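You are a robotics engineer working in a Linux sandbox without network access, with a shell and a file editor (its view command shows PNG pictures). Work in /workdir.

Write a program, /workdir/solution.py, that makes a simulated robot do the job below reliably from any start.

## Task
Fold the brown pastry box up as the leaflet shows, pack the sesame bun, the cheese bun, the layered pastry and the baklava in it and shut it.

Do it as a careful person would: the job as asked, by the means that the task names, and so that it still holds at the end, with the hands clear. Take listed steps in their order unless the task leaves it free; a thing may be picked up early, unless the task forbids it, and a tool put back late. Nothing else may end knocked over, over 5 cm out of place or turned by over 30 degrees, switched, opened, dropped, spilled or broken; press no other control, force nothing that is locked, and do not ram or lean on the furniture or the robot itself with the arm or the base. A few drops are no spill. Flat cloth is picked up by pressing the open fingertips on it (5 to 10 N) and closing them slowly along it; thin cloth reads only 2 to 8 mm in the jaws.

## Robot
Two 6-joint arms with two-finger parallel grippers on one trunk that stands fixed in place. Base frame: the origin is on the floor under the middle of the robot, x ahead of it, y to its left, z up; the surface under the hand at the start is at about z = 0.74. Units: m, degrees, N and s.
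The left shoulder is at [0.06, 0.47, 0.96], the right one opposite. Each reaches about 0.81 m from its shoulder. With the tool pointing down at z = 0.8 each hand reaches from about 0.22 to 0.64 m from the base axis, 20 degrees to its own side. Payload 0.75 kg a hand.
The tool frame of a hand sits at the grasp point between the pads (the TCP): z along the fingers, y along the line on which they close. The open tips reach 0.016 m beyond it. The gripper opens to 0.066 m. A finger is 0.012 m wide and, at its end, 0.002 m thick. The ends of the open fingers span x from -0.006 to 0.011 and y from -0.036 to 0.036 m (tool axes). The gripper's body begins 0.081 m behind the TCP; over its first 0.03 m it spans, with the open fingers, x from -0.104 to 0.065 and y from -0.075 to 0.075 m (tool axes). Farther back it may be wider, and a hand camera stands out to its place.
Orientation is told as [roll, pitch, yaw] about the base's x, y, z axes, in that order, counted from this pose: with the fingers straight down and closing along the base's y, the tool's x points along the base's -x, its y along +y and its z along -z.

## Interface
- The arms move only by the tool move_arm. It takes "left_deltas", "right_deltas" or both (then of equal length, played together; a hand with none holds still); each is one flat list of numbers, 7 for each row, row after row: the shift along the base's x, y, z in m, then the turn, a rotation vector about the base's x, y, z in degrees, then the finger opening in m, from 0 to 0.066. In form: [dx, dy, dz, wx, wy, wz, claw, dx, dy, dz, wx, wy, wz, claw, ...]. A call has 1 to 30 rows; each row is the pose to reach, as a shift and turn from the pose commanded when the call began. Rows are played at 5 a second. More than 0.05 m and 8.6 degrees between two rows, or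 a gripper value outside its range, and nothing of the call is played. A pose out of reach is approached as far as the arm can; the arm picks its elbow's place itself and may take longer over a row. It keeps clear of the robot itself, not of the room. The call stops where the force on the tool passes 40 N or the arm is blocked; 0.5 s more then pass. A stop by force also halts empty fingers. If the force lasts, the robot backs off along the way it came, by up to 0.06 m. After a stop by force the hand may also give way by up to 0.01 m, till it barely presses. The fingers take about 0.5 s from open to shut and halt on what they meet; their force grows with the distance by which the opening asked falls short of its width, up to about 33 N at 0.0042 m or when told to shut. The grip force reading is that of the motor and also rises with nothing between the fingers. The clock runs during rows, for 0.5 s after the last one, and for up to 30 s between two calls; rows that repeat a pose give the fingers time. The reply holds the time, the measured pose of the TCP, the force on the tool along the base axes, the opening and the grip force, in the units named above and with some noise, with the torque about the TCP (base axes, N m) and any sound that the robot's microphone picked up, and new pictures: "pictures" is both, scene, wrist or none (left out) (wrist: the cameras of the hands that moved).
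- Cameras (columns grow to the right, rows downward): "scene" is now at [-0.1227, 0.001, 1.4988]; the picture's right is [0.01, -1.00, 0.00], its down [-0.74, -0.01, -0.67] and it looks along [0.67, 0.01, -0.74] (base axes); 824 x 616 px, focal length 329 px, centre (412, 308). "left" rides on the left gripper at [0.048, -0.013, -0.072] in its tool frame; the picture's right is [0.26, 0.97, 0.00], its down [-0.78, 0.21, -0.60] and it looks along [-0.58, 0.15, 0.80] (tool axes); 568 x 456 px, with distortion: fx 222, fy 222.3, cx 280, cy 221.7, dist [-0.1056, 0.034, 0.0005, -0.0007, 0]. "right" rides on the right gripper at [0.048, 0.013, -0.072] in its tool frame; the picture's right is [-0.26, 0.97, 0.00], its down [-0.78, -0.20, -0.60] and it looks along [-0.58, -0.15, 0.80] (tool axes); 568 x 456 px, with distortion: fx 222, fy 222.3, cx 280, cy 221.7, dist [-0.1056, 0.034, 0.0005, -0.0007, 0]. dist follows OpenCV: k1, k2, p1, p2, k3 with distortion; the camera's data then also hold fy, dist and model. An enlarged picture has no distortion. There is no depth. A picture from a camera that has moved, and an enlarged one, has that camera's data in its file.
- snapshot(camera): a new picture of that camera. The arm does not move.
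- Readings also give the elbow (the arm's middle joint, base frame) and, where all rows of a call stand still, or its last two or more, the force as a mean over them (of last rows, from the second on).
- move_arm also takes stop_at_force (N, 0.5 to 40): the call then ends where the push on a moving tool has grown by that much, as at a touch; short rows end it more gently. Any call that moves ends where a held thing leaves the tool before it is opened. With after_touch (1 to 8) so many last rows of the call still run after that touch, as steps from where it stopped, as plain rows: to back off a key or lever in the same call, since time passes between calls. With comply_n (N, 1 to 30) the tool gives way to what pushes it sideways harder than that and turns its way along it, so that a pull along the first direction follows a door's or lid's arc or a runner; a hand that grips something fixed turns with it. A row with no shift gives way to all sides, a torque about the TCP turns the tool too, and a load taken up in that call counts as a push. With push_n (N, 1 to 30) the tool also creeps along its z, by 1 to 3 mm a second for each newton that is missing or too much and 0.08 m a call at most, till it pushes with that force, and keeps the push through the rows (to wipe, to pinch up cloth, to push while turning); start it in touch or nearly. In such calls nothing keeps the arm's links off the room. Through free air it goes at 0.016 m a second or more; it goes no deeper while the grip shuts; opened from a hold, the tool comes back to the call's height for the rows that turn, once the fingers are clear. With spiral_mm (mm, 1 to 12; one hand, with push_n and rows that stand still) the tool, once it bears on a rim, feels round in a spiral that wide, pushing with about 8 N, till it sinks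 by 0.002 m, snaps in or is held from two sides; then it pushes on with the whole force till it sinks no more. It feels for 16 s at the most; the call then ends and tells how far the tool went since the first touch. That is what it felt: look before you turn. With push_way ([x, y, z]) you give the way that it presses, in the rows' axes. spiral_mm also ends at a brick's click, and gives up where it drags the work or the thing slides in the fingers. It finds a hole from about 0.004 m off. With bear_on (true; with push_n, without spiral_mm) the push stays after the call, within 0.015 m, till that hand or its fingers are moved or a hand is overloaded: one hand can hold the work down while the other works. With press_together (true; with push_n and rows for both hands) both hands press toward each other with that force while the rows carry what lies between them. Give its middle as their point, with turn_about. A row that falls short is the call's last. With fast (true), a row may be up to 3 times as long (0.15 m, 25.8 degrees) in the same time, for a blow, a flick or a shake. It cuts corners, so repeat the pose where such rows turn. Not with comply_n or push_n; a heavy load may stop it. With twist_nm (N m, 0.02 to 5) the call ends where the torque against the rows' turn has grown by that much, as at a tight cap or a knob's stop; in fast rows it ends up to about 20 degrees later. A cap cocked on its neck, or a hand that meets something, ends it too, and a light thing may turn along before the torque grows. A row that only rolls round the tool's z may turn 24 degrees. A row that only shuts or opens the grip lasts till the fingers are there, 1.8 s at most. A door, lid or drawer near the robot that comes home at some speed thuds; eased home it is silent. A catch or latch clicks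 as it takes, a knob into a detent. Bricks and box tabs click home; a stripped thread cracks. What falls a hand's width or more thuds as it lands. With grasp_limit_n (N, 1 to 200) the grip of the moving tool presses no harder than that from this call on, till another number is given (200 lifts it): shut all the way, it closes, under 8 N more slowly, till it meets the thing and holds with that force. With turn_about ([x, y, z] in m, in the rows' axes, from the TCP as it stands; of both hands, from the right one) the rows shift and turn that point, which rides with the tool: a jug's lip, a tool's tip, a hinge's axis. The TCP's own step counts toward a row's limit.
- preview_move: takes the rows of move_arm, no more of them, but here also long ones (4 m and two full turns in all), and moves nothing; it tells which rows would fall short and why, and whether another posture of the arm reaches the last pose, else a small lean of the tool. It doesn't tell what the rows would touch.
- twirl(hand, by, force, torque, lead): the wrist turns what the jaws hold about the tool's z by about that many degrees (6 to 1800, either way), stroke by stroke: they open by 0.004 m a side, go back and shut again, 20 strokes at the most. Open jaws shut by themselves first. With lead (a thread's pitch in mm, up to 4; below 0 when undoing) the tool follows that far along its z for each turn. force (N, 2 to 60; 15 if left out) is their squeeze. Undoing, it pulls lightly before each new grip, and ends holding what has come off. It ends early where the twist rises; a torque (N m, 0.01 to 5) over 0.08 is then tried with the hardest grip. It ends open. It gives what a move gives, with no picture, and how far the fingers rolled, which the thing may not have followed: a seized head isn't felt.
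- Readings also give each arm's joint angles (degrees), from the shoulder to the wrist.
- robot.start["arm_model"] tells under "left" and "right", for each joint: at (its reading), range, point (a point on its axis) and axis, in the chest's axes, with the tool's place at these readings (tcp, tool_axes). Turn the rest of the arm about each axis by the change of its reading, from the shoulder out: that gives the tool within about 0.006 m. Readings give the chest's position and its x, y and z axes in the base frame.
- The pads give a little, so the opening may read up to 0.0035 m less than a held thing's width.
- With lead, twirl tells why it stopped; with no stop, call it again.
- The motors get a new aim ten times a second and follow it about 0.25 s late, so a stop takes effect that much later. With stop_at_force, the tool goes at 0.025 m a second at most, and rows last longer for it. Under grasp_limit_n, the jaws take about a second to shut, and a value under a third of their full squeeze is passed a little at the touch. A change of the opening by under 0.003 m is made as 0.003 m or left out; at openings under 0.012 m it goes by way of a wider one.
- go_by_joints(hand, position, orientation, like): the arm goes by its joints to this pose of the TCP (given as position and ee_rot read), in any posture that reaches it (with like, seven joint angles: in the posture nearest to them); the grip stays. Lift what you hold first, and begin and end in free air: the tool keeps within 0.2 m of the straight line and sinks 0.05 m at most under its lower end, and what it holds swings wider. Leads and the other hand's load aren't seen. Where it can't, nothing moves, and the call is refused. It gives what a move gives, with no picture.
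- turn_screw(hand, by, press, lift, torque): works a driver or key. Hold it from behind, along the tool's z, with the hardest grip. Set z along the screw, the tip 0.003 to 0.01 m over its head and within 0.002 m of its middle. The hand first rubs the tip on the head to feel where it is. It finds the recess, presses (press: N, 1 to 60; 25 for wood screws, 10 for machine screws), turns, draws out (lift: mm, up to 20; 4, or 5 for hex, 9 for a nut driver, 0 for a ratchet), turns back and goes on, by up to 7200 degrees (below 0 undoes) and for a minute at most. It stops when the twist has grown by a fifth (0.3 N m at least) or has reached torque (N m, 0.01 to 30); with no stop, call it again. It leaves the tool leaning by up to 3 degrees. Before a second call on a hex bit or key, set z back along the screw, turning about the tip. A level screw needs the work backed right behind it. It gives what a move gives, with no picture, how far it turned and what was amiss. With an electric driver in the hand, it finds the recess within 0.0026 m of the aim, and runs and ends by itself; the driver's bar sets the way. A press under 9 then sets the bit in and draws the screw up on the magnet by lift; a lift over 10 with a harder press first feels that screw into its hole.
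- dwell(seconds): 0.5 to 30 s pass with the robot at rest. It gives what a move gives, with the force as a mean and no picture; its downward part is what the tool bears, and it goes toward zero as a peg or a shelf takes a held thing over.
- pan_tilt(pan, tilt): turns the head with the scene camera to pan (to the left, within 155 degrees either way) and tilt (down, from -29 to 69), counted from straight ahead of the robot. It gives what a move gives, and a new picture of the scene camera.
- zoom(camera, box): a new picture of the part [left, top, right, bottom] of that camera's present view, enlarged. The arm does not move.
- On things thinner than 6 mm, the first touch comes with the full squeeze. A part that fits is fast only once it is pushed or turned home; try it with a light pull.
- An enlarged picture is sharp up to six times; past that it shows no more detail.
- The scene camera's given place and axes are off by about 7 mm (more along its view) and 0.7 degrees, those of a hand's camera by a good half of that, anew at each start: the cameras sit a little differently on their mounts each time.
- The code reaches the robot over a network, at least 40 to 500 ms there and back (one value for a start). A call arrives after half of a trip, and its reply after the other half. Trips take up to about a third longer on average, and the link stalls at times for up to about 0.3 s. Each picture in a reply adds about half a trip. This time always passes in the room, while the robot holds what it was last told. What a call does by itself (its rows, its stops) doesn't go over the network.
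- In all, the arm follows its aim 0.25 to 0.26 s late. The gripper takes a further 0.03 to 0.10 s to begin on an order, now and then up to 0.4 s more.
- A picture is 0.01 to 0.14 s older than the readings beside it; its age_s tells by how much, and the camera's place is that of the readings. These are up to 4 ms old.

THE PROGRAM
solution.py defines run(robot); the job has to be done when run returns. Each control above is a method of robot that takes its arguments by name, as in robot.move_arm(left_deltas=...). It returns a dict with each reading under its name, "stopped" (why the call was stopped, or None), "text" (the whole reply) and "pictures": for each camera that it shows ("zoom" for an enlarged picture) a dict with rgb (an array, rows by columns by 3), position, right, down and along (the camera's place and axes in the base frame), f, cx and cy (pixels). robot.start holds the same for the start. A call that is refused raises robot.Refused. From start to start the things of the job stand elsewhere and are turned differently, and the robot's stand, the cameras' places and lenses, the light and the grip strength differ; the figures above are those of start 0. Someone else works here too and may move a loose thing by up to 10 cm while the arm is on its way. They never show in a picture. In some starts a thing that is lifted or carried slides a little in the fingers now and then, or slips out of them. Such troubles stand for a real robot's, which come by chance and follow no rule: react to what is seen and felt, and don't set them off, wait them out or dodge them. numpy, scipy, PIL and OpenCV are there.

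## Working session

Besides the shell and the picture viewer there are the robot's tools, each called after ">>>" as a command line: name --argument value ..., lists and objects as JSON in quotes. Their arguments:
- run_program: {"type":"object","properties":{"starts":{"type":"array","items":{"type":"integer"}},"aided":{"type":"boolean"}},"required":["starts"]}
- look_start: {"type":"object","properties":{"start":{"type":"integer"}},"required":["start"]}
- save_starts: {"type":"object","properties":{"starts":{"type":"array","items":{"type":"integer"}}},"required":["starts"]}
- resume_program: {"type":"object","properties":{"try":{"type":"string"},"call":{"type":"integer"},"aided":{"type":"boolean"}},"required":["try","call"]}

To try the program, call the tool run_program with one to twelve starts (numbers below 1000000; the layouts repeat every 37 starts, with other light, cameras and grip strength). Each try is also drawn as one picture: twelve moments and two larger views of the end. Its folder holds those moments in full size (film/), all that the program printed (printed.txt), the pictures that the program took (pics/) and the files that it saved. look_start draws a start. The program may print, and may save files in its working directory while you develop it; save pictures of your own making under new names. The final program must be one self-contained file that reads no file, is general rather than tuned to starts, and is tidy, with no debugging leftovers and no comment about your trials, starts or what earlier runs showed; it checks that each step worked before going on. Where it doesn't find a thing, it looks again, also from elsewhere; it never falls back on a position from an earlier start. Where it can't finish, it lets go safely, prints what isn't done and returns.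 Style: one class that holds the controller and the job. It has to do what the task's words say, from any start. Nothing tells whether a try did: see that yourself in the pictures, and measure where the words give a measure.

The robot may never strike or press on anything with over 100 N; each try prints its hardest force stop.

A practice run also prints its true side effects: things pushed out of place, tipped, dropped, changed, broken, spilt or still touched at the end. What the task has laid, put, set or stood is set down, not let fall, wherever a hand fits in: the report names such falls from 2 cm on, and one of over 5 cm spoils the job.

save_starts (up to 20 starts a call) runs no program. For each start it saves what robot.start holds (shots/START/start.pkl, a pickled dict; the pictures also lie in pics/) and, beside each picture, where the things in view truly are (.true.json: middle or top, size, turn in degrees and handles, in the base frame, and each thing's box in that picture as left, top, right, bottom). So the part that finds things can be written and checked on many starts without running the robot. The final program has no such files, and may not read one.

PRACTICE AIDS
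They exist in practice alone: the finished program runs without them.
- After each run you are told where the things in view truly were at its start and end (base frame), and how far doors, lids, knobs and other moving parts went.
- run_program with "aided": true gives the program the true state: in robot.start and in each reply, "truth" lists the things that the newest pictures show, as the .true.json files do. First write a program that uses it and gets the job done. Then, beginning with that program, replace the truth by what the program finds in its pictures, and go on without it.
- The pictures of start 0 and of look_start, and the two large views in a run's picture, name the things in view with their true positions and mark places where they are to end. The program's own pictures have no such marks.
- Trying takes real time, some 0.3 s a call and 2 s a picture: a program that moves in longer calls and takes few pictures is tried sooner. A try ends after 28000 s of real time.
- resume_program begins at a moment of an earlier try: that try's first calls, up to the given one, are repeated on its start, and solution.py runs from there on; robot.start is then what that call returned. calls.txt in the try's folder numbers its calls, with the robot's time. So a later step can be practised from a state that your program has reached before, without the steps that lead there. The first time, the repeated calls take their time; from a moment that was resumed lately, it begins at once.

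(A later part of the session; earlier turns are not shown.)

```bash
cd /workdir && ls && wc -l src/*.py && grep -n "def pack_next" -A60 src/d_job.py | head -120
```

```text
__pycache__
an1.py
an2.py
cam.py
cdiff.py
dry.py
e1.py
e2.py
e3.py
ed.py
ends.py
err007.pkl
ex
final_v091.py
heads.pkl
hm.py
lg.sh
lg2.sh
lg3.sh
lib0.py
lib1.py
m.png
mk.py
mk.sh
mk2.py
mont.py
pics
pv.py
rp.py
runs
shots
sm.py
solution.py
src
src_old1
src_v072
src_v074
src_v082
src_v083
src_v089
src_v090
src_v091
src_v094
src_v098
st1.py
start0
study.pkl
summ.py
t1.py
t10.py
t11.py
t12.py
t13.py
t14.py
t15.py
t16.py
t17.py
t18.py
t19.py
t2.py
t20.py
t21.py
t22.py
t23.py
t24.py
t25.py
t26.py
t27.py
t28.py
t29.py
t3.py
t30.py
t31.py
t32.py
t33.py
t34.py
t35.py
t36.py
t37.py
t38.py
t39.py
t4.py
t40.py
t41.py
t42.py
t43.py
t44.py
t45.py
t46.py
t47.py
t48.py
t5.py
t50.py
t51.py
t52.py
t53.py
t54.py
t55.py
t56.py
t57.py
t58.py
t59.py
t6.py
t60.pkl
t60.py
t61.py
t62.py
t63.py
t7.py
t8.py
t9.py
unused.py
vis.py
  549 src/a_math.py
   98 src/b_pastry.py
  423 src/c_ctrl.py
  695 src/d_job.py
   91 src/dev.py
 1856 total
616:    def pack_next(self):
617-        """Packs the next pastry in the task's order: the redder bun has the sesame."""
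618-        self.bring_to(self.station((0.35, 0.33, 0.36), (0.1, 0.08, 0.115)), 0.01)
619-        self.check(LEFT, RIGHT)
620-        pastries = self.count_pastries()
621-        self.packed = [pastry for pastry in pastries if self.lies_in_box(pastry)]
622-        waiting = [pastry for pastry in pastries if not self.lies_in_box(pastry)]
623-        if waiting:
624-            pastry = min(waiting, key=lambda p: (-p.kind.width, -p.redness))
625-            self.pack_one(pastry, self.free_place(pastry, self.packed))
626-        elif len(pastries) < 4:
627-            raise Setback("a pastry is not in sight")
628-
629-    def pack(self):
630-        self.questions = [lid_angles(max(self.rise() - 12, 0), self.rise() + 12)]
631-        self.until(lambda: len(self.packed) == 4, self.pack_next, 14, "not all four pastries are in the box")
632-
633-    # ------------------------------------------------------------ shutting
634-
635-    def before_flap(self, lid, angle, reach=0.034, off=0.0):
636-        return self.against(FLAP, {BACK: 90, LID: lid, FLAP: angle}, LID_END + reach, self.leaning(0, -50, -90), off)
637-
638-    def close_lid(self):
639-        """The left hand stands the back wall up and lowers the lid; the right one stops the tray, then tucks the flap in."""
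640-        self.questions = [lid_angles(15, 186)]
641-        self.bring_to(self.station((0.35, 0.33, 0.36), (0.1, 0.08, 0.115)), 0.02)
642-        self.hover(RIGHT, self.at(0, -0.108, 0.03), self.leaning(0, -50, -90), 0.05, watch=True)
643-        self.move({RIGHT: dict(p=self.at(0, -0.0975, 0.03))}, hold=1)
644-        self.move({LEFT: self.get_behind_lid() + [self.on_lid(90, 68, 0.12)]}, step=0.02, hold=1)
645-        self.expect_lid_to_yield()
646-        self.settle(LEFT)
647-        self.move({LEFT: {}}, hold=1)
648-        self.folds[[BACK, LID]] = 85, 73
649-        self.look(lid_angles(140, 172))
650-        self.move({RIGHT: [dict(p=self.at(0, -0.115, 0.035)), dict(p=self.at(0, -0.125, 0.08)), self.before_flap(68, 78, off=0.008)]},
651-                  step=0.02, hold=1)
652-        self.settle(RIGHT)
653-        self.move({RIGHT: [self.before_flap(68, angle) for angle in (80, 90, 100, 110, 120)]}, step=0.008, hold=1)
654-        self.move({LEFT: [self.on_lid(90, angle, 0.12) for angle in (72, 76, 80)],
655-                   RIGHT: [self.before_flap(72, 120), self.before_flap(76, 120, 0.027)]}, step=0.005, hold=1)
656-        self.move({RIGHT: [dict(p=self.at(0, -0.11, 0.075)), dict(p=self.at(0, -0.15, 0.12))]})
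657-        self.move({LEFT: [self.on_lid(90, angle, 0.15) for angle in (85, 90)]}, step=0.005, hold=2)
658-        self.expect_lid_to_yield()
659-        self.move({LEFT: [self.on_lid(90, 91, 0.15), dict(push=-5 * Z), dict(push=-10 * Z)]}, step=0.005, hold=6)
660-        self.move({LEFT: [dict(push=NONE), self.on_lid(90, 82, 0.15)]}, step=0.003, hold=2)
661-        self.folds[[BACK, LID, FLAP]] = 90, 91, 90
662-        self.check(LEFT, RIGHT)
663-
664-    def expect_lid_to_yield(self):
665-        if self.miss(LEFT)[2] > 0.012:
666-            raise Setback("the lid has landed on a wall")
667-
668-    def shut(self):
669-        self.until(lambda: self.rise() > 175, self.close_lid, 5, "the lid does not stay shut")
670-
671-    # ------------------------------------------------------------ the job
672-
673-    def get_ready(self):
674-        self.until(lambda: self.room is not None, self.calibrate, 5, "the flat box could not be measured")
675-
676-    def steps(self):
```

```bash
cd /workdir && sed -n 1,360p src/d_job.py
```

```text
    # ------------------------------------------------------------ holding and sliding the box

    def hover(self, hand, p, R, gap, finger=0, watch=False):
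        """Brings the tip to p from above; with watch, only if the box is still where it was."""
        height = self.clear_height(hand)
        if self.hands[hand].p[2] < height - 0.005:
            self.lift(hand)
        self.steer_finger(hand, finger)
        above = vec(p[0], p[1], max(p[2], height))
        self.travel({hand: dict(p=above, R=self.eased(hand, above, R, gap), gap=gap)})
        if watch:
            self.confirm_box()
        self.move({hand: dict(p=p, R=self.eased(hand, p, R, gap))})
        if p[2] < height - 0.01 and np.linalg.norm(self.miss(hand)) > 0.01:
            raise Setback(f"the {hand} hand has met something on its way down")

    def confirm_box(self):
        before = self.box
        self.look()
        if apart(before, self.box) > 0.008:
            raise Setback("the box has been moved")

    def press_down(self, hand, x, y, R, force, gap=0.0, height=CARD):
        """Sets the fingertips on the card and leaves them pressing."""
        self.steer_finger(hand, 0)
        spot = self.at(x, y, height + self.tip_clearance(hand, R))
        self.hover(hand, spot + 0.014 * Z, R, gap, watch=True)
        self.move({hand: [dict(p=spot), dict(push=-force / 2 * Z), dict(push=-force * Z)]}, step=0.005)
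        excess, state = self.reading[hand + "_ft_force"][2] - force - 8, self.hands[hand]
        if excess > 3:
            state.sent = state.sent[0] - excess / STIFFEST * Z, state.sent[1]
            self.move({hand: {}})

    def crowding(self, place, spare):
        """How deep the box at (x, y, yaw), with further points that need room, would reach into other things."""
        points = apply(flat_pose(*place), np.vstack([card_points(np.eye(4), self.folds)[::2], *spare]))
        return np.maximum(0.012 - room_at(self.room, points), 0).max()

    def station(self, xs, ys, spare=(), inset=0.045):
        """The free place that is nearest to the first x and y, within the bounds that follow and well on the table."""
        xs = np.maximum(xs, self.edge + inset)
        places = [vec(x, y, 0) for x in np.arange(xs[1], xs[2] + 0.001, 0.005) for y in np.arange(ys[1], ys[2] + 0.001, 0.005)]
        return min(places, key=lambda place: 8 * self.crowding(place, spare) + np.hypot(place[0] - xs[0], place[1] - ys[0]))

    def route(self, goal):
        """Motions of the box step by step to a goal, on a way bent round what is in between."""
        start = place_of(self.box)
        shares = np.linspace(0, 1, 3 + int(apart(self.box, flat_pose(*goal)) / 0.025))[1:, None]
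        routes = [(start + (goal - start) * shares + vec(x, y, 0) * np.sin(np.pi * shares), np.hypot(x, y))
                  for x in (0, -0.03, 0.03) for y in (0, -0.02, 0.02, 0.04)]
        places = min(routes, key=lambda route: np.mean([self.crowding(place, ()) for place in route[0]]) + route[1] / 40)[0]
        return [flat_pose(*place) @ np.linalg.inv(self.box) for place in places]

    def dragging_track(self, first, goal):
        return [first] + [first + CREEP * (apply(motion, first) - first) for motion in self.route(goal)]

    def dragging_spot(self, hand, goal):
        """Where and how a fingertip presses on the flat blank to drag it; None if the arm does not reach that far."""
        y = 0.18 if hand == LEFT else -0.168
        x = np.clip(0.36 - self.at(0, y)[0], -0.04, 0.055)
        try:
            return x, y, self.reaching(hand, self.dragging_track(self.at(x, y), goal), 45 if hand == LEFT else 20, reach=0.58)
        except Setback:
            return None

    def drag(self, goal, force=9):
        """It takes both hands to turn the flat blank; the left one alone can only draw it nearer."""
        start = place_of(self.box)
        goal = start + (goal - start) * min(1, 0.11 / apart(self.box, flat_pose(*goal)))
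        spots = {hand: spot for hand in MIRROR for spot in [self.dragging_spot(hand, goal)] if spot}
        if len(spots) < 2:
            goal[2] = start[2]
        paths = {}
        for hand, spot in spots.items():
            self.press_down(hand, *spot, force)
        for hand in spots:
            track = self.dragging_track(self.hands[hand].p, goal)
            paths[hand] = [dict(p=b, push=force * (0.45 * unit(b - a) - Z)) for a, b in zip(track, track[1:])]
            paths[hand].append(dict(push=-force * Z))
        self.move(paths, step=0.04)
        self.box = flat_pose(*goal)
        self.lift(*spots)

    def grip_wall(self, p, R, force=20):
        self.hover(LEFT, p, R, 0.026, watch=True)
        self.move({LEFT: dict(gap=0.0)}, hold=5, grasp_limit_n=force)

    def release_wall(self):
        self.move({LEFT: [dict(push=NONE), dict(gap=0.026), {}]}, hold=1)
        self.park(LEFT)

    def lead(self, goal):
        """Slides the box by one of its standing sides."""
        self.park(RIGHT)
        e, state = -1 if self.folds[SIDE[-1]] > 75 and self.box[0, 3] > 0.44 else 1, self.hands[LEFT]
        spot = self.at(e * (SIDE_X + 0.04 * cos_sin(self.folds[SIDE[e]])[0]), 0, 0.04)
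        self.grip_wall(spot, self.eased(LEFT, spot, self.leaning(0, 0, 90), 0))
        self.move({LEFT: [dict(p=apply(motion, state.p), R=motion[:3, :3] @ state.R) for motion in self.route(goal)]},
                  step=0.015, twist=4, hold=2)
        self.box = flat_pose(*goal)
        self.release_wall()

    def bring_to(self, goal, slack=0.012):
        """Slides the box to a place unless it is there already."""
        for _ in range(7):
            if apart(self.box, flat_pose(*goal)) < slack:
                return
            if self.folds[SIDE[1]] > 75:
                self.lead(goal)
            else:
                self.drag(goal)
            self.look()
        if apart(self.box, flat_pose(*goal)) > 2 * slack:
            raise Setback("the box does not slide to where it is needed")

    def hold_floor(self):
        """Presses on the floor between the raised sides, with the left hand leaning away from the right one."""
        if not self.pressing(LEFT) or np.linalg.norm(self.in_box(self.tip(LEFT)) - vec(0, 0.026, 0)) > 0.011:
            self.press_down(LEFT, 0, 0.026, self.leaning(10, 22, 90), 18)
            self.look()

    def until(self, done, action, tries, trouble):
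        """Repeats an action, which ends with a look at its outcome, until it is done."""
        for _ in range(tries):
            if done():
                return
            try:
                action()
            except Setback as setback:
                print(f"Starting over, as {setback}.")
                self.let_go()
                self.take_stock()
        if not done():
            raise Setback(trouble)

    def take_stock(self):
        """Looks at the box after a step was broken off, with the creases in question that were being folded."""
        if self.room is not None:
            self.look(*self.questions)

    def check(self, *hands):
        """Parks the hands and looks at the creases that are being folded."""
        self.park(*hands)
        self.look(*self.questions)

    # ------------------------------------------------------------ sides and ears

    def tipped(self, p, R, hinge, out, tilt):
        """A grip that is given in the box's frame, once the floor is tipped about one of its creases."""
        turned = turn(tilt * np.cross(Z, out))
        return dict(p=self.at(*(hinge + turned @ (p - hinge))), R=self.box[:3, :3] @ turned @ R)

    def expect_grip(self, least):
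        if self.gap(LEFT) < least:
            raise Setback("the box has slipped out of the jaws")

    def crease_by_tipping(self, panel, hinge, out, spot, lean, R):
        """The right hand keeps a flat panel on the table while the left one tips the floor up by the far side."""
        self.park(RIGHT)
        grip = vec(SIDE_X + 0.04 * cos_sin(self.folds[SIDE[1]])[0], 0.05, 0.04), R
        self.grip_wall(**self.tipped(*grip, hinge, out, 0))
        self.press_down(RIGHT, *spot, self.leaning(*lean, -90), 20)
        self.move({LEFT: [self.tipped(*grip, hinge - 0.002 * out, out, tilt) for tilt in range(5, 51, 5)]}, hold=20)
        self.expect_grip(0.0008)
        self.move({LEFT: [self.tipped(*grip, hinge, out, tilt) for tilt in range(45, 19, -5)]})
        self.move({RIGHT: [dict(push=NONE), dict(p=self.hands[RIGHT].p - 0.08 * self.hands[RIGHT].R[:, 2])]})
        self.move({LEFT: [self.tipped(*grip, hinge, out, tilt) for tilt in (15, 10, 6, 3, 0)]})
        self.release_wall()
        self.folds[panel] = 20
        self.check(RIGHT)

    def pry(self, e, y, force):
        """Pushes one open finger against the edge of a low side and lifts the edge by friction."""
        R, inward, length = self.leaning(e * 8, 0, 90), self.way(-e, 0), 0.0535
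        finger, rest = -int(np.sign(R[:, 1] @ inward)), max(self.folds[SIDE[e]], 0)
        self.steer_finger(LEFT, finger)
        c0, s0 = cos_sin(rest)
        below = min(length * s0, 0.012)
        down = -5 * Z if below < 0.012 else NONE
        edge = self.at(e * (SIDE_X + length * c0 - 0.14 * below), y, length * s0 - below + self.tip_clearance(LEFT, R))
        self.hover(LEFT, edge - inward * 0.01 + 0.014 * Z, R, FULL_GAP, finger)
        holding = self.hands[RIGHT].push
        self.move({LEFT: [dict(p=edge - inward * 0.01), dict(push=down), dict(p=edge),
                          dict(push=inward * force / 2 + down), dict(push=inward * force + 0.8 * down)],
                   RIGHT: [{}, {}, {}, dict(push=holding - inward * force / 4), dict(push=holding - inward * force / 2)]},
                  step=0.005)
        start = self.tip(LEFT)
        arc = [dict(p=start, push=force * inward)]
        for k, (c, s) in enumerate(zip(*cos_sin(np.linspace(rest, min(rest + 40, 55), 9)[1:]))):
            arc.append(dict(p=start + length * ((c0 - c) * inward + (s - s0) * Z), push=np.interp(k, (3, 7), (force, 6)) * inward))
        self.move({LEFT: arc, RIGHT: [{}] * 6 + [dict(push=holding)]}, hold=1)
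        if self.miss(LEFT) @ inward < 0.009:
            return True
        self.move({LEFT: [dict(push=NONE), dict(p=edge - inward * 0.012 + 0.05 * Z)]})
        self.lift(LEFT)
        self.look(angles_of(SIDE[e], 0, 45), hands=[LEFT])
        return False

    def behind(self, hinge, out, radius, angle, force=2.0):
        """A fingertip behind a panel that it pushes over, round a crease of the floor."""
        c, s = cos_sin(angle)
        along, normal = c * out + s * Z, c * Z - s * out
        return dict(p=self.at(*(hinge + along * radius + (Z - normal) * CARD / 2)), push=force * self.way(*normal))

    def raise_side(self, e):
        """Folds a side nearly flat onto the floor, since the crease gives back two fifths of it."""
        self.questions = angles_of(SIDE[e], 0, 114), angles_of(EAR[e, 1], -69, 30), angles_of(EAR[e, -1], -69, 30)
        flat = self.folds[SIDE[e]] < 14
        if e > 0:
            self.bring_to(self.station((0.355, 0.33, 0.37), (0.17, 0.16, 0.195), [vec(0.16, 0, 0)]))
        else:
            self.bring_to(self.station((0.4, 0.385, 0.41), (0.165, 0.15, 0.185), inset=0.135 if flat else 0.045), 0.008)
        if e < 0 and flat:
            return self.crease_by_tipping(SIDE[e], -SIDE_X * X, -X, (-0.107, -0.05), (-4, -30), self.leaning(0, 0, -90, False))
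        self.park(LEFT)
        x, y, lean = (-0.018, -0.04, (0, -32)) if e > 0 else (0.018, -0.075, (-5, -32))
        y = max(y - 1.3 * max(wrist_reach(RIGHT, self.at(x, y), self.leaning(*lean, 0)) - 0.579, 0), -0.086)
        self.press_down(RIGHT, x, y, self.reaching(RIGHT, [self.at(x, y)], 0, lean, 0.583), 22)
        self.look()
        hinge, out, rest = vec(e * SIDE_X, 0.005, 0), e * X, self.folds[SIDE[e]]
        if rest > 45:
            R = self.leaning(e * 8, 0, 90)
            spot = hinge + out * (WALL * max(cos_sin(rest)[0], 0.2) + 0.014) + Z * max(0.006, 0.044 * cos_sin(rest - 25)[1])
            self.hover(LEFT, self.at(*spot), R, 0.06, int(np.sign(R[:, 1] @ self.way(*out))))
        elif not any(self.pry(e, hinge[1], np.interp(self.folds[SIDE[e]], (12, 20), (force, 6))) for force in (16, 18, 18, 18)):
            raise Setback("the side could not be lifted")
        path = [dict(self.behind(hinge + 0.02 * share * Y, out, 0.044, angle), gap=0.06 - 0.04 * share)
                for angle in np.linspace(max(rest, 52), 136, 10) for share in [np.interp(angle, (55, 110), (0, 1))]]
        hinge = hinge + 0.02 * Y
        path += [self.behind(hinge, out, 0.044, angle, force) for angle, force in ((143, 6), (150, 10), (150, 10), (157, 13))]
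        self.move({LEFT: path}, hold=2)
        ears_yield = self.miss(LEFT)[2] < 0.005
        self.move({LEFT: self.behind(hinge, out, 0.044, 163, 16) if ears_yield else {}}, hold=20)
        self.move({LEFT: [self.behind(hinge, out, 0.046, angle, 0) for angle in (150, 135, 120, 105, 90, 78)]})
        self.folds[[SIDE[e], EAR[e, 1], EAR[e, -1]]] = 94, -40, -40
        self.check(LEFT, RIGHT)

    def raise_sides(self):
        for e in (1, -1):
            self.until(lambda: self.folds[SIDE[e]] > 86, lambda: self.raise_side(e), 8, "a side does not stay up")

    def on_panel(self, panel, angles, point, along, normal):
        """Tip and tool for jaws that straddle a panel at a point, all given in the flat blank."""
        T = panel_poses(self.box, with_angles(self.folds, angles))[panel]
        return dict(p=apply(T, point), R=T[:3, :3] @ tool_axes(along, normal))

    def on_ear(self, e, f, angle, side=94):
        """Jaws that straddle an ear from above; the hand's camera swings round the far side."""
        c, s = cos_sin(np.interp(angle, (60, 100), (24, 0)) if f < 0 else 0)
        return self.on_panel(EAR[e, f], {EAR[e, f]: angle, SIDE[e]: side}, vec(e * 0.118, f * 0.125, 0), vec(-e * c, f * s, 0), -f * Z)

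    def fold_ear(self, e, f):
        self.questions = angles_of(SIDE[e], 69, 108), angles_of(EAR[e, f], -69, 114)
        if not self.pressing(RIGHT):
            self.bring_to(self.station((0.395, 0.355, 0.4), (0.175, 0.17, 0.215), [vec(0.13, 0, 0)]), 0.018)
            self.park(LEFT)
            self.press_down(RIGHT, 0, -0.19, self.leaning(0, -28, -90), 16, 0.05)
            self.look()
        rest, top = self.folds[EAR[e, f]], 158 if f > 0 else 154
        start = max(rest, -15)
        grip, spot = self.on_ear(e, f, start), self.on_ear(e, f, rest, self.folds[SIDE[e]])["p"]
        self.hover(LEFT, spot + 0.04 * Z, grip["R"], 0.045)
        self.move({LEFT: [dict(p=spot), dict(p=grip["p"], gap=0.0)]}, step=0.015, hold=4, grasp_limit_n=12)
        self.move({LEFT: [self.on_ear(e, f, angle) for angle in np.linspace(start, top, 23)[1:]]}, twist=8.2, hold=12)
        back = [self.on_ear(e, f, angle) for angle in np.linspace(top, 0.56 * top, 10)[1:]]
        self.move({LEFT: back + [dict(gap=0.02), {}, dict(p=back[-1]["p"] + 0.07 * Z)]}, twist=8.2)
        self.folds[EAR[e, f]] = 0.56 * top
        self.check(LEFT)

    def fold_ears(self):
        for e, f in ((1, 1), (-1, 1), (1, -1), (-1, -1)):
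            self.until(lambda: self.folds[EAR[e, f]] > 76, lambda: self.fold_ear(e, f), 4, "an ear does not stay in")
        self.park(RIGHT)

    # ------------------------------------------------------------ front wall

    def across_front(self, outward, sideways=0):
        """Tool that closes across the front wall, leaning out from the wall and along it."""
        return self.box[:3, :3] @ turn(outward * X) @ turn(sideways * Y) @ self.leaning(0, 0, 0, False)

    def crease_front_wall(self):
        self.questions = [front_angles(np.arange(0, 60, 1.5), ((0, 0), (5, 5)))]
        self.bring_to(self.station((0.35, 0.335, 0.36), (0.145, 0.125, 0.165)), 0.014)
        self.crease_by_tipping(FRONT, -END_Y * Y, -Y, (-0.015, -0.118), (0, -30), self.leaning(0, 30, 90, False))

    def inner_wall_is_creased(self):
        return self.folds[TOP] + self.folds[INNER] > 65

    def roll_pose(self, front, over, lean, reach):
        """One fingertip on the inner wall near its end, the other behind the front wall.

        A straight inner wall takes the front wall along; with a creased one, the other finger has to stand it up.
        """
        top, creased = min(0.8 * over, 90), self.inner_wall_is_creased()
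        folds = with_angles(self.folds, {FRONT: front, TOP: top, INNER: over - top})
        p, (c, s) = apply(panel_poses(np.eye(4), folds)[INNER], vec(0, -0.152 - reach, -CARD / 2)), cos_sin(over)
        slack = 0.001 if creased else np.interp(over, (135, 165), (0.008, 0.001))
        lowest = 0.012 if creased or front > 88 else 0.034
        gap = (p[1] + END_Y + CARD / 2 + slack) / cos_sin(lean)[0] if front > 88 and over > 80 else max(1.6 * (p[2] - lowest), 0.012)
        push = (self.way(0, 1) if creased else self.way(0, c, -s)) * np.interp(over, (20, 60, 140, 165), (0, 4, 4, 0))
        return dict(p=self.at(*p), R=self.across_front(lean, np.interp(lean, (0, 30), (-32, 0))), gap=min(gap, 0.064), push=push)

    def stand_front_wall_up(self):
        """Gives the angle by which the inner wall is rolled over afterwards."""
        front, creased = self.folds[FRONT] - np.interp(self.folds[FRONT], (20, 55), (12, 0)), self.inner_wall_is_creased()
        fronts = np.r_[np.arange(front, 84, 8), 88]
        overs = 160 - fronts if creased else np.full(len(fronts), max(self.folds[TOP] + self.folds[INNER] - 12, 12))
        reaches = np.full(len(fronts), 0.045) if creased else np.interp(fronts - front, (0, 16), (0.046, 0.042))
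        path = [self.roll_pose(angle, over, 40 if creased else 35, reach) for angle, over, reach in zip(fronts, overs, reaches)]
        self.hover(RIGHT, path[0]["p"] + self.way(0, -0.022, 0.005 * creased), path[0]["R"], path[0]["gap"], 1)
        self.move({RIGHT: path}, step=0.015)
        if self.miss(RIGHT)[2] > 0.012:
            raise Setback("a fingertip has caught on the front wall")
        return overs[-1]

    def roll_inner_wall(self):
        """Raises the front wall, rolls the inner wall over the ears and squeezes the two together."""
        self.bring_to(self.station((0.35, 0.335, 0.36), (0.145, 0.125, 0.165)), 0.016)
        self.hold_floor()
        over = self.stand_front_wall_up()
        stages = ((35, 35, 0.043), (55, 34, 0.043), (75, 32, 0.043), (90, 26, 0.042), (105, 18, 0.042), (120, 10, 0.042),
                  (135, 5, 0.042), (150, 2, 0.042), (160, 0, 0.041), (170, 0, 0.038), (180, 0, 0.034))
        path = [self.roll_pose(90, *stage) for stage in stages if stage[0] > over + 5 for _ in range(1 + (stage[0] >= 120))]
        self.move({RIGHT: path}, step=0.01, twist=6, grasp_limit_n=200)
        self.move({RIGHT: dict(gap=0.004)}, hold=5)
        if self.gap(RIGHT) < 0.0125 and self.miss(RIGHT)[2] < 0.01:
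            self.steer_finger(RIGHT, 0)
            self.move({RIGHT: dict(p=self.tip(RIGHT), gap=0.009)}, hold=3)
            self.draw_down(RIGHT)
            self.folds[[FRONT, TOP, INNER]] = 90, 78, 101
        self.leave_front_wall(RIGHT)

    def draw_down(self, hand):
        """With the lightest grip that keeps it shut, the jaws slide down the rolled wall and take the inner wall along."""
        for force in (7, 10, 13, 17):
            self.move({hand: dict(gap=0.0)}, hold=4, grasp_limit_n=force)
            if self.gap(hand) < 0.0094:
                break
        self.move({hand: dict(p=vec(*self.hands[hand].p[:2], TABLE + 0.013), push=-(force + 5) * Z)}, step=0.003, hold=2)

    def leave_front_wall(self, hand):
        """Opens the jaws so far that an inner wall that springs out does not catch on them."""
        self.steer_finger(hand, 0)
        held = self.hands[hand].p
        self.move({hand: [dict(push=NONE), dict(gap=0.014, p=held), {}, {}, dict(gap=0.05, p=held + self.way(0, 0.001, 0.006)), {}]})
        self.lift(hand)
        self.check(LEFT, RIGHT)

    def seat_tabs(self):
        """Presses on the wall's top, which squares it and drives the tabs home; if they do not click, squeezes the wall again."""
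        self.folds[[FRONT, TOP, INNER]] = 90
        self.press_down(RIGHT, 0, -0.082, self.leaning(0, -30, -90), 15, 0.06, height=WALL + CARD)
        self.move({RIGHT: [dict(push=-force * Z) for force in (20, 20, 24, 24, 28)]}, hold=5)
        self.check(RIGHT)
        self.locked = self.clicks >= 2
        if not self.locked and self.folds[FRONT] > 80:
            self.hover(LEFT, self.at(0, -0.088, 0.022), self.across_front(0), 0.026, watch=True)
            self.draw_down(LEFT)
            self.leave_front_wall(LEFT)
```

```bash
cd /workdir && sed -n 360,700p src/d_job.py
```

```text
            self.leave_front_wall(LEFT)

    def work_on_front_wall(self):
        sprung = front_angles(range(15, 76, 3), [(top, inner) for top in (5, 30, 55) for inner in range(5, 80, 10)])
        self.questions = [sprung + front_angles((87, 90), ((75, 104), (90, 90)))]
        if self.folds[FRONT] < 15:
            self.crease_front_wall()
        elif self.folds[FRONT] < 80 and self.clicks < 2:
            self.roll_inner_wall()
        else:
            self.seat_tabs()

    def build_front_wall(self):
        self.until(lambda: self.locked, self.work_on_front_wall, 10, "the front wall does not lock")
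        self.folds[[FRONT, TOP, INNER, *SIDE.values()]] = 90

    # ------------------------------------------------------------ back wall and lid

    def rise(self):
        return self.folds[BACK] + self.folds[LID]

    def on_front_wall(self, tilt):
        """Jaws across the rolled wall, with the tray tipped about its back edge."""
        grip = self.tipped(vec(0, -0.088, 0.03), self.leaning(0, 0, 0, False), END_Y * Y, Y, tilt)
        return dict(grip, p=grip["p"] + min(tilt / 5000, 0.003) * Z)

    def crease_back_wall(self):
        """Tips the empty tray against the flat lid, so that the lid stands off the table afterwards."""
        self.questions = [lid_angles(0, 45)]
        self.bring_to(self.station((0.35, 0.335, 0.37), (0.15, 0.135, 0.17)), 0.02)
        self.grip_wall(**self.on_front_wall(0))
        self.move({LEFT: [self.on_front_wall(tilt) for tilt in range(5, 66, 5)]}, hold=8)
        self.expect_grip(0.004)
        self.move({LEFT: [self.on_front_wall(tilt) for tilt in (*range(60, 5, -5), 7, 4, 2, 0)]})
        self.release_wall()
        self.folds[BACK] = 17
        self.check()

    def hold_front_wall(self):
        if not self.pressing(RIGHT):
            self.bring_to(self.station((0.35, 0.335, 0.37), (0.14, 0.13, 0.16)), 0.024)
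            self.press_down(RIGHT, 0, -0.087, self.leaning(0, -47, -90), 16, 0.06, height=WALL + CARD)
            self.look()

    def behind_lid(self, rise, reach, lean):
        """A fingertip on the outer face of the lid, with the back wall as far up as it goes before the lid bends."""
        back = min(rise, np.interp(rise, (0, 20, 100), (0, 12, 90)))
        T = panel_poses(self.box, with_angles(self.folds, {BACK: back, LID: rise - back}))[LID]
        return dict(p=apply(T, vec(0, LID_START + reach, -CARD / 2)), R=self.leaning(0, lean, 0))

    def raise_lid(self):
        """Gets a finger under the lid and pushes it up until the back wall stands."""
        self.questions = [lid_angles(0, 100)]
        self.hold_front_wall()
        rest = np.clip(self.rise() - 5, 6, 30)
        start = self.behind_lid(rest, 0.245, 30)
        self.hover(LEFT, start["p"], start["R"], FULL_GAP, 1)
        stages = ((rest + 2, 0.215, 30), (rest + 14, 0.205, 30), (48, 0.195, 30), (58, 0.18, 25), (72, 0.165, 12),
                  (86, 0.16, 0), (100, 0.16, 0), (115, 0.165, 0), (126, 0.165, 0))
        rising = [self.behind_lid(*stage) for stage in stages]
        self.move({LEFT: rising}, hold=12)
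        self.move({LEFT: rising[:2:-1]})
        self.move({LEFT: dict(p=self.hands[LEFT].p - 0.085 * self.hands[LEFT].R[:, 2])})
        self.folds[[BACK, LID]] = 37, 15
        self.check(LEFT)

    def against(self, panel, angles, y, R, off=0.0):
        """The edges of both fingertips on the outer face of the lid or the flap."""
        T = panel_poses(self.box, with_angles(self.folds, angles))[panel]
        return dict(p=apply(T, vec(0, y, -CARD / 2 - off - TIP_HALF_WIDTH * abs(R[:, 0] @ T[:3, 2]))), R=R)

    def on_lid(self, back, lid, reach, lean=15, off=0.0):
        return self.against(LID, {BACK: back, LID: lid}, LID_START + reach, self.leaning(0, lean, 90), off)

    def get_behind_lid(self):
        """Brings the left hand behind the raised lid; gives its way from there, on which the back wall stands up first."""
        back, lid = self.folds[[BACK, LID]]
        start = self.on_lid(back, lid, 0.15, 60, 0.02)
        self.hover(LEFT, start["p"] - 0.075 * start["R"][:, 2], start["R"], 0.04)
        stages = [(back, lid, 0.13, 60), (45, 25, 0.1, 50), (58, 28, 0.07, 40), (68, 28, 0.04, 32), (80, 30, 0.025, 25),
                  (90, 32, 0.025, 20), (90, 32, 0.025, 20), (90, 45, 0.03), (90, 52, 0.05), (90, 60, 0.09)]
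        return [start] + [self.on_lid(*stage) for stage in stages if stage[0] >= back]

    def crease_lid(self):
        """Folds the lid well over the tray, so that it stays about upright afterwards."""
        self.questions = lid_angles(30, 115), angles_of(FLAP, -78, 30)
        self.hold_front_wall()
        path = self.get_behind_lid() + [self.on_lid(90, 65 if self.rise() < 60 else 73, 0.11)]
        self.move({LEFT: path}, step=0.02, hold=12)
        self.move({LEFT: path[::-1]})
        self.folds[[BACK, LID, FLAP]] = 44, 32, -48
        self.check(LEFT)

    def raise_back_wall(self):
        self.until(lambda: self.rise() > 10, self.crease_back_wall, 3, "the back wall does not take a crease")
        self.until(lambda: self.rise() > 42, self.raise_lid, 4, "the back wall does not come up")
        self.until(lambda: self.rise() > 68, self.crease_lid, 4, "the back wall does not stay up")

    def on_wing(self, e, angle, slant, back=0.0, lower=0.0):
        """Jaws that straddle a wing from above, slanted away from the lid, with the lid lowered by some degrees."""
        c, s = cos_sin(slant)
        along, point = vec(-e * s, -c, 0), vec(e * (LID_X + np.interp(slant, (20, 45), (0.028, 0.035))), 0.285, 0)
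        lid = {panel: self.folds[panel] * (1 - lower / self.rise()) for panel in (BACK, LID)}
        return self.on_panel(WING[e], {WING[e]: angle, **lid}, point - along * back, along, -e * Z)

    def fold_wing(self, e):
        """A first, steep grip folds the wing most of the way; only a slanted one can take it nearly flat.

        A lid that stands too steep for the arm's reach is bent back meanwhile.
        """
        self.questions = lid_angles(max(self.rise() - 30, 0), self.rise() + 20), angles_of(WING[e], -12, 114), angles_of(FLAP, -78, 30)
        self.hold_front_wall()
        rest, excess = self.folds[WING[e]], min(self.rise() - 74, 24) if self.rise() > 80 else 0
        slant, top, force = (20, 136, 20) if rest < 55 or e > 0 and self.rise() > 85 else (45, 162, 200)
        self.hover(LEFT, **self.on_wing(e, rest, slant, 0.042), gap=0.04 if rest < 55 else 0.03)
        self.move({LEFT: [self.on_wing(e, rest, slant), dict(gap=0.0)]}, step=0.02, hold=4, grasp_limit_n=force)
        self.move({LEFT: [self.on_wing(e, rest + (top - rest) * share, slant, lower=2 * excess * share)
                          for share in np.linspace(0, 1, 18)[1:]]}, twist=8.2, hold=12)
        sprung = 0.555 * top
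        back = [self.on_wing(e, sprung + (top - sprung) * share, slant, lower=excess * (1 + share)) for share in np.linspace(1, 0, 10)[1:]]
        self.move({LEFT: back + [dict(gap=0.016), {}, self.on_wing(e, sprung, slant, 0.045, excess)]}, twist=8.2)
        self.folds[WING[e]] = sprung
        self.folds[[BACK, LID]] *= 1 - excess / self.rise()
        self.check(LEFT)

    def fold_wings(self):
        for e in (-1, 1):
            self.until(lambda: self.folds[WING[e]] > 87, lambda: self.fold_wing(e), 7, "a wing does not stay folded")

    def on_flap(self, angle, back=0.0):
        """Jaws that straddle the flap from its edge; they lower the lid as they turn, to spare the wrist."""
        lowered = {panel: np.interp(angle, (60, 120), (self.folds[panel], low)) for panel, low in ((BACK, 28), (LID, 8))}
        return self.on_panel(FLAP, {FLAP: angle, **lowered}, vec(0, LID_END + 0.026 + back, 0), -Y, -Z)

    def bend_flap(self):
        self.questions = lid_angles(15, 95), angles_of(FLAP, -78, 114)
        self.hold_front_wall()
        rest = min(self.folds[FLAP], 70)
        self.hover(LEFT, **self.on_flap(rest, 0.04), gap=0.04)
        self.move({LEFT: [self.on_flap(rest), dict(gap=0.0)]}, step=0.02, hold=4, grasp_limit_n=200)
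        self.move({LEFT: [self.on_flap(angle) for angle in np.linspace(rest, 146, 24)[1:]]}, twist=8.2, hold=12)
        back = [self.on_flap(angle) for angle in np.linspace(146, 80, 9)[1:]]
        self.move({LEFT: back + [dict(gap=0.03), {}, self.on_flap(80, 0.04)]}, twist=8.2)
        self.folds[[FLAP, BACK]] = 82, 28
        self.check(LEFT)

    def fold_flap(self):
        self.until(lambda: self.folds[FLAP] > 70, self.bend_flap, 4, "the flap does not stay folded")
        self.park(RIGHT)

    # ------------------------------------------------------------ packing

    def lies_in_box(self, pastry):
        return np.abs(self.in_box(vec(*pastry.xy, TABLE))[:2]).max() < SIDE_X - 0.012 and pastry.lift < 0.018

    def view_from_above(self, middle):
        spot = vec(*middle[:2], TABLE + 0.14)
        self.travel({RIGHT: dict(p=spot, R=self.reaching(RIGHT, [spot], -90, (0, -15)), gap=FULL_GAP)}, hold=2)
        return self.hand_view(RIGHT)

    def count_pastries(self):
        """Finds the pastries: first in and beside the box, then farther off, then with the right hand's camera."""
        def add(view, middle, span):
            for pastry in find_pastries(view, middle, span):
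                same = [other for other in found if other.kind is pastry.kind or np.linalg.norm(other.xy - pastry.xy) < 0.035]
                if len(same) < 1 + (pastry.kind is BUN) and all(np.linalg.norm(other.xy - pastry.xy) > 0.035 for other in found):
                    found.append(pastry)

        found, areas = [], [(self.at(0, 0), 0.075), (vec(0.42, -0.22), 0.24), (vec(0.42, 0.05), 0.24), (vec(0.65, -0.2), 0.24)]
        for middle, span in areas:
            if len(found) < 4:
                add(self.area_view(middle, span), middle, span)
        for middle in (self.at(0, -0.02), self.at(0, -0.18), vec(0.3, -0.15), vec(0.3, -0.3), vec(0.48, -0.25)):
            if len(found) < 4:
                add(self.view_from_above(middle), middle, 0.09)
        if self.unfinished_carries and any(map(self.lies_in_box, found)):
            view = self.view_from_above(self.at(0, -0.02))
            found = [self.lies_in_box(pastry) and find_again(view, pastry) or pastry for pastry in found]
        return found

    def free_place(self, pastry, packed):
        """The pastry's own place in the box or, if another has come to lie there, the roomiest one."""
        def room(xy):
            sizes = [(other.kind.width + pastry.kind.width, other.kind.length + pastry.kind.length) for other in packed]
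            return min([(np.abs(self.in_box(vec(*other.xy, TABLE))[:2] - xy) - np.array(size) / 2).max()
                        for other, size in zip(packed, sizes)] + [0.008])

        own = [xy for kind, xy in PLACES_IN_BOX if kind is pastry.kind]
        limit = vec(0.057, 0.068) - vec(pastry.kind.width, pastry.kind.length) / 2
        grid = [limit * (x, y) for x in np.linspace(-1, 1, 9) for y in np.linspace(-1, 1, 13)]
        return max(own + grid, key=lambda xy: room(xy) - 0.05 * min(np.linalg.norm(xy - spot) for spot in own))

    def carry_path(self, pastry, place, R, swing, tip_by):
        """Waypoints from a grasp to the place in the box: low over the table, and high only over the wall."""
        start, end = vec(*pastry.xy, TABLE + 0.012 + pastry.lift), self.at(*place, 0.013 + 0.03 * abs(np.sin(np.radians(tip_by))))
        axis = unit(np.cross(Z, shoulder(RIGHT) - start))
        near = np.abs(self.in_box(start)[:2]).max() < 0.16
        before = self.at(place[0] / 2, -0.15, 0.056 + 0.026 * near)
        path = [dict(p=start + up * Z, R=turn(tip_by * axis) @ turn(swing * Z) @ R) for up in (0, max(before[2] - start[2], 0.025))]
        path += [dict(p=before + (path[1]["p"] - before) * left, R=turn(tip_by * left * axis) @ turn(swing * left * Z) @ R)
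                 for left in np.linspace(1, 0, 9)[1:]]
        return path + [dict(p=vec(*p[:2], TABLE + 0.082), R=R) for p in (before, end)] + [dict(p=end, R=R)]

    def plan_carry(self, pastry, place):
        """Of the ways that the arm can go, the one that tips the pastry and turns the joints least."""
        options, spot = [], self.at(*place, 0.013)
        for facing in (90, -90):
            for lean in (0, 8, 16, 24):
                R = self.reaching(RIGHT, [spot, spot + 0.07 * Z], facing, (0, -lean), 0.592)
                for swing in (pastry.yaw - yaw_of(self.box)) % 180 + np.arange(-360, 360, 180):
                    for tip_by in (0, 7, -7, 14, -14, 21, 28):
                        path = self.carry_path(pastry, place, R, swing, tip_by)
                        postures = [self.posture(RIGHT, row["p"], row["R"], 0.05) for row in path]
                        if any(q is None for q in postures) or min(-row["R"][2, 2] for row in path) < cos_sin(33)[0]:
                            continue
                        angles = np.degrees(postures)
                        steps = np.abs(np.diff(angles, axis=0))
                        if steps.max() < 100 and angles[:, 4].min() > 12 and np.abs(angles[:, 5]).max() < 165 and all(
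                                clear_of_platform(row["p"], row["R"]) and wrist_reach(RIGHT, row["p"], row["R"]) < 0.594 for row in path):
                            options.append((abs(tip_by) + steps.sum() / 100 + 12 * abs(R[2, 1]) + 5 * abs(R[2, 0]), R, swing, tip_by))
                            break
        if not options:
            raise Setback(f"the {pastry.kind.name} is out of reach")
        return min(options, key=lambda option: option[0])[1:]

    def look_down_on(self, pastry, grasp, height):
        """The pastry as the hand's camera sees it from above the grasp."""
        self.move({RIGHT: dict(p=grasp["p"] + height * Z, R=grasp["R"])}, hold=2)
        self.settle(RIGHT)
        seen = find_again(self.hand_view(RIGHT), pastry)
        if seen is None:
            raise Setback(f"the {pastry.kind.name} is no longer where it was")
        return seen

    def pack_one(self, pastry, place):
        R, swing, tip_by = self.plan_carry(pastry, place)
        grasp = self.carry_path(pastry, place, R, swing, tip_by)[0]
        self.hover(RIGHT, grasp["p"] + 0.088 * Z, grasp["R"], FULL_GAP)
        for height in (0.075, 0.04):
            seen = self.look_down_on(pastry, grasp, height)
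            pastry, swing = seen, swing + (seen.yaw - pastry.yaw + 90) % 180 - 90
            grasp, *path, end = self.carry_path(pastry, place, R, swing, tip_by)
        self.move({RIGHT: [dict(grasp, p=grasp["p"] + 0.035 * Z), grasp]}, step=0.012, hold=1)
        self.move({RIGHT: dict(gap=0.0)}, hold=6, grasp_limit_n=2.5)
        if self.gap(RIGHT) < 0.6 * pastry.kind.width:
            raise Setback(f"the jaws missed the {pastry.kind.name}")
        self.unfinished_carries += 1
        self.move({RIGHT: path}, carrying=True, hold=1)
        self.settle(RIGHT)
        if self.gap(RIGHT) < 0.5 * pastry.kind.width:
            raise Setback(f"the {pastry.kind.name} has slipped out")
        self.move({RIGHT: end}, step=0.015, hold=2, carrying=True)
        self.move({RIGHT: dict(gap=pastry.kind.width + 0.006)}, hold=2)
        self.unfinished_carries -= 1
        self.move({RIGHT: dict(p=end["p"] + 0.08 * Z)}, step=0.02)

    def pack_next(self):
        """Packs the next pastry in the task's order: the redder bun has the sesame."""
        self.bring_to(self.station((0.35, 0.33, 0.36), (0.1, 0.08, 0.115)), 0.01)
        self.check(LEFT, RIGHT)
        pastries = self.count_pastries()
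        self.packed = [pastry for pastry in pastries if self.lies_in_box(pastry)]
        waiting = [pastry for pastry in pastries if not self.lies_in_box(pastry)]
        if waiting:
            pastry = min(waiting, key=lambda p: (-p.kind.width, -p.redness))
            self.pack_one(pastry, self.free_place(pastry, self.packed))
        elif len(pastries) < 4:
            raise Setback("a pastry is not in sight")

    def pack(self):
        self.questions = [lid_angles(max(self.rise() - 12, 0), self.rise() + 12)]
        self.until(lambda: len(self.packed) == 4, self.pack_next, 14, "not all four pastries are in the box")

    # ------------------------------------------------------------ shutting

    def before_flap(self, lid, angle, reach=0.034, off=0.0):
        return self.against(FLAP, {BACK: 90, LID: lid, FLAP: angle}, LID_END + reach, self.leaning(0, -50, -90), off)

    def close_lid(self):
        """The left hand stands the back wall up and lowers the lid; the right one stops the tray, then tucks the flap in."""
        self.questions = [lid_angles(15, 186)]
        self.bring_to(self.station((0.35, 0.33, 0.36), (0.1, 0.08, 0.115)), 0.02)
        self.hover(RIGHT, self.at(0, -0.108, 0.03), self.leaning(0, -50, -90), 0.05, watch=True)
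        self.move({RIGHT: dict(p=self.at(0, -0.0975, 0.03))}, hold=1)
        self.move({LEFT: self.get_behind_lid() + [self.on_lid(90, 68, 0.12)]}, step=0.02, hold=1)
        self.expect_lid_to_yield()
        self.settle(LEFT)
        self.move({LEFT: {}}, hold=1)
        self.folds[[BACK, LID]] = 85, 73
        self.look(lid_angles(140, 172))
        self.move({RIGHT: [dict(p=self.at(0, -0.115, 0.035)), dict(p=self.at(0, -0.125, 0.08)), self.before_flap(68, 78, off=0.008)]},
                  step=0.02, hold=1)
        self.settle(RIGHT)
        self.move({RIGHT: [self.before_flap(68, angle) for angle in (80, 90, 100, 110, 120)]}, step=0.008, hold=1)
        self.move({LEFT: [self.on_lid(90, angle, 0.12) for angle in (72, 76, 80)],
                   RIGHT: [self.before_flap(72, 120), self.before_flap(76, 120, 0.027)]}, step=0.005, hold=1)
        self.move({RIGHT: [dict(p=self.at(0, -0.11, 0.075)), dict(p=self.at(0, -0.15, 0.12))]})
        self.move({LEFT: [self.on_lid(90, angle, 0.15) for angle in (85, 90)]}, step=0.005, hold=2)
        self.expect_lid_to_yield()
        self.move({LEFT: [self.on_lid(90, 91, 0.15), dict(push=-5 * Z), dict(push=-10 * Z)]}, step=0.005, hold=6)
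        self.move({LEFT: [dict(push=NONE), self.on_lid(90, 82, 0.15)]}, step=0.003, hold=2)
        self.folds[[BACK, LID, FLAP]] = 90, 91, 90
        self.check(LEFT, RIGHT)

    def expect_lid_to_yield(self):
        if self.miss(LEFT)[2] > 0.012:
            raise Setback("the lid has landed on a wall")

    def shut(self):
        self.until(lambda: self.rise() > 175, self.close_lid, 5, "the lid does not stay shut")

    # ------------------------------------------------------------ the job

    def get_ready(self):
        self.until(lambda: self.room is not None, self.calibrate, 5, "the flat box could not be measured")

    def steps(self):
        return (("finding the box", self.get_ready), ("raising the sides", self.raise_sides), ("folding the ears in", self.fold_ears),
                ("building the front wall", self.build_front_wall), ("raising the back wall", self.raise_back_wall),
                ("folding the wings", self.fold_wings), ("folding the flap", self.fold_flap),
                ("packing the pastries", self.pack), ("shutting the lid", self.shut))

    def run(self):
        steps = self.steps()
        for k, (_, step) in enumerate(steps):
            try:
                step()
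            except Setback as setback:
                self.let_go()
                print(f"Stopped, as {setback}. Not done: {', '.join(name for name, _ in steps[k:])}.")
                return
        print("The box is folded, packed and shut.")


def run(robot):
    PastryBoxJob(robot).run()
```

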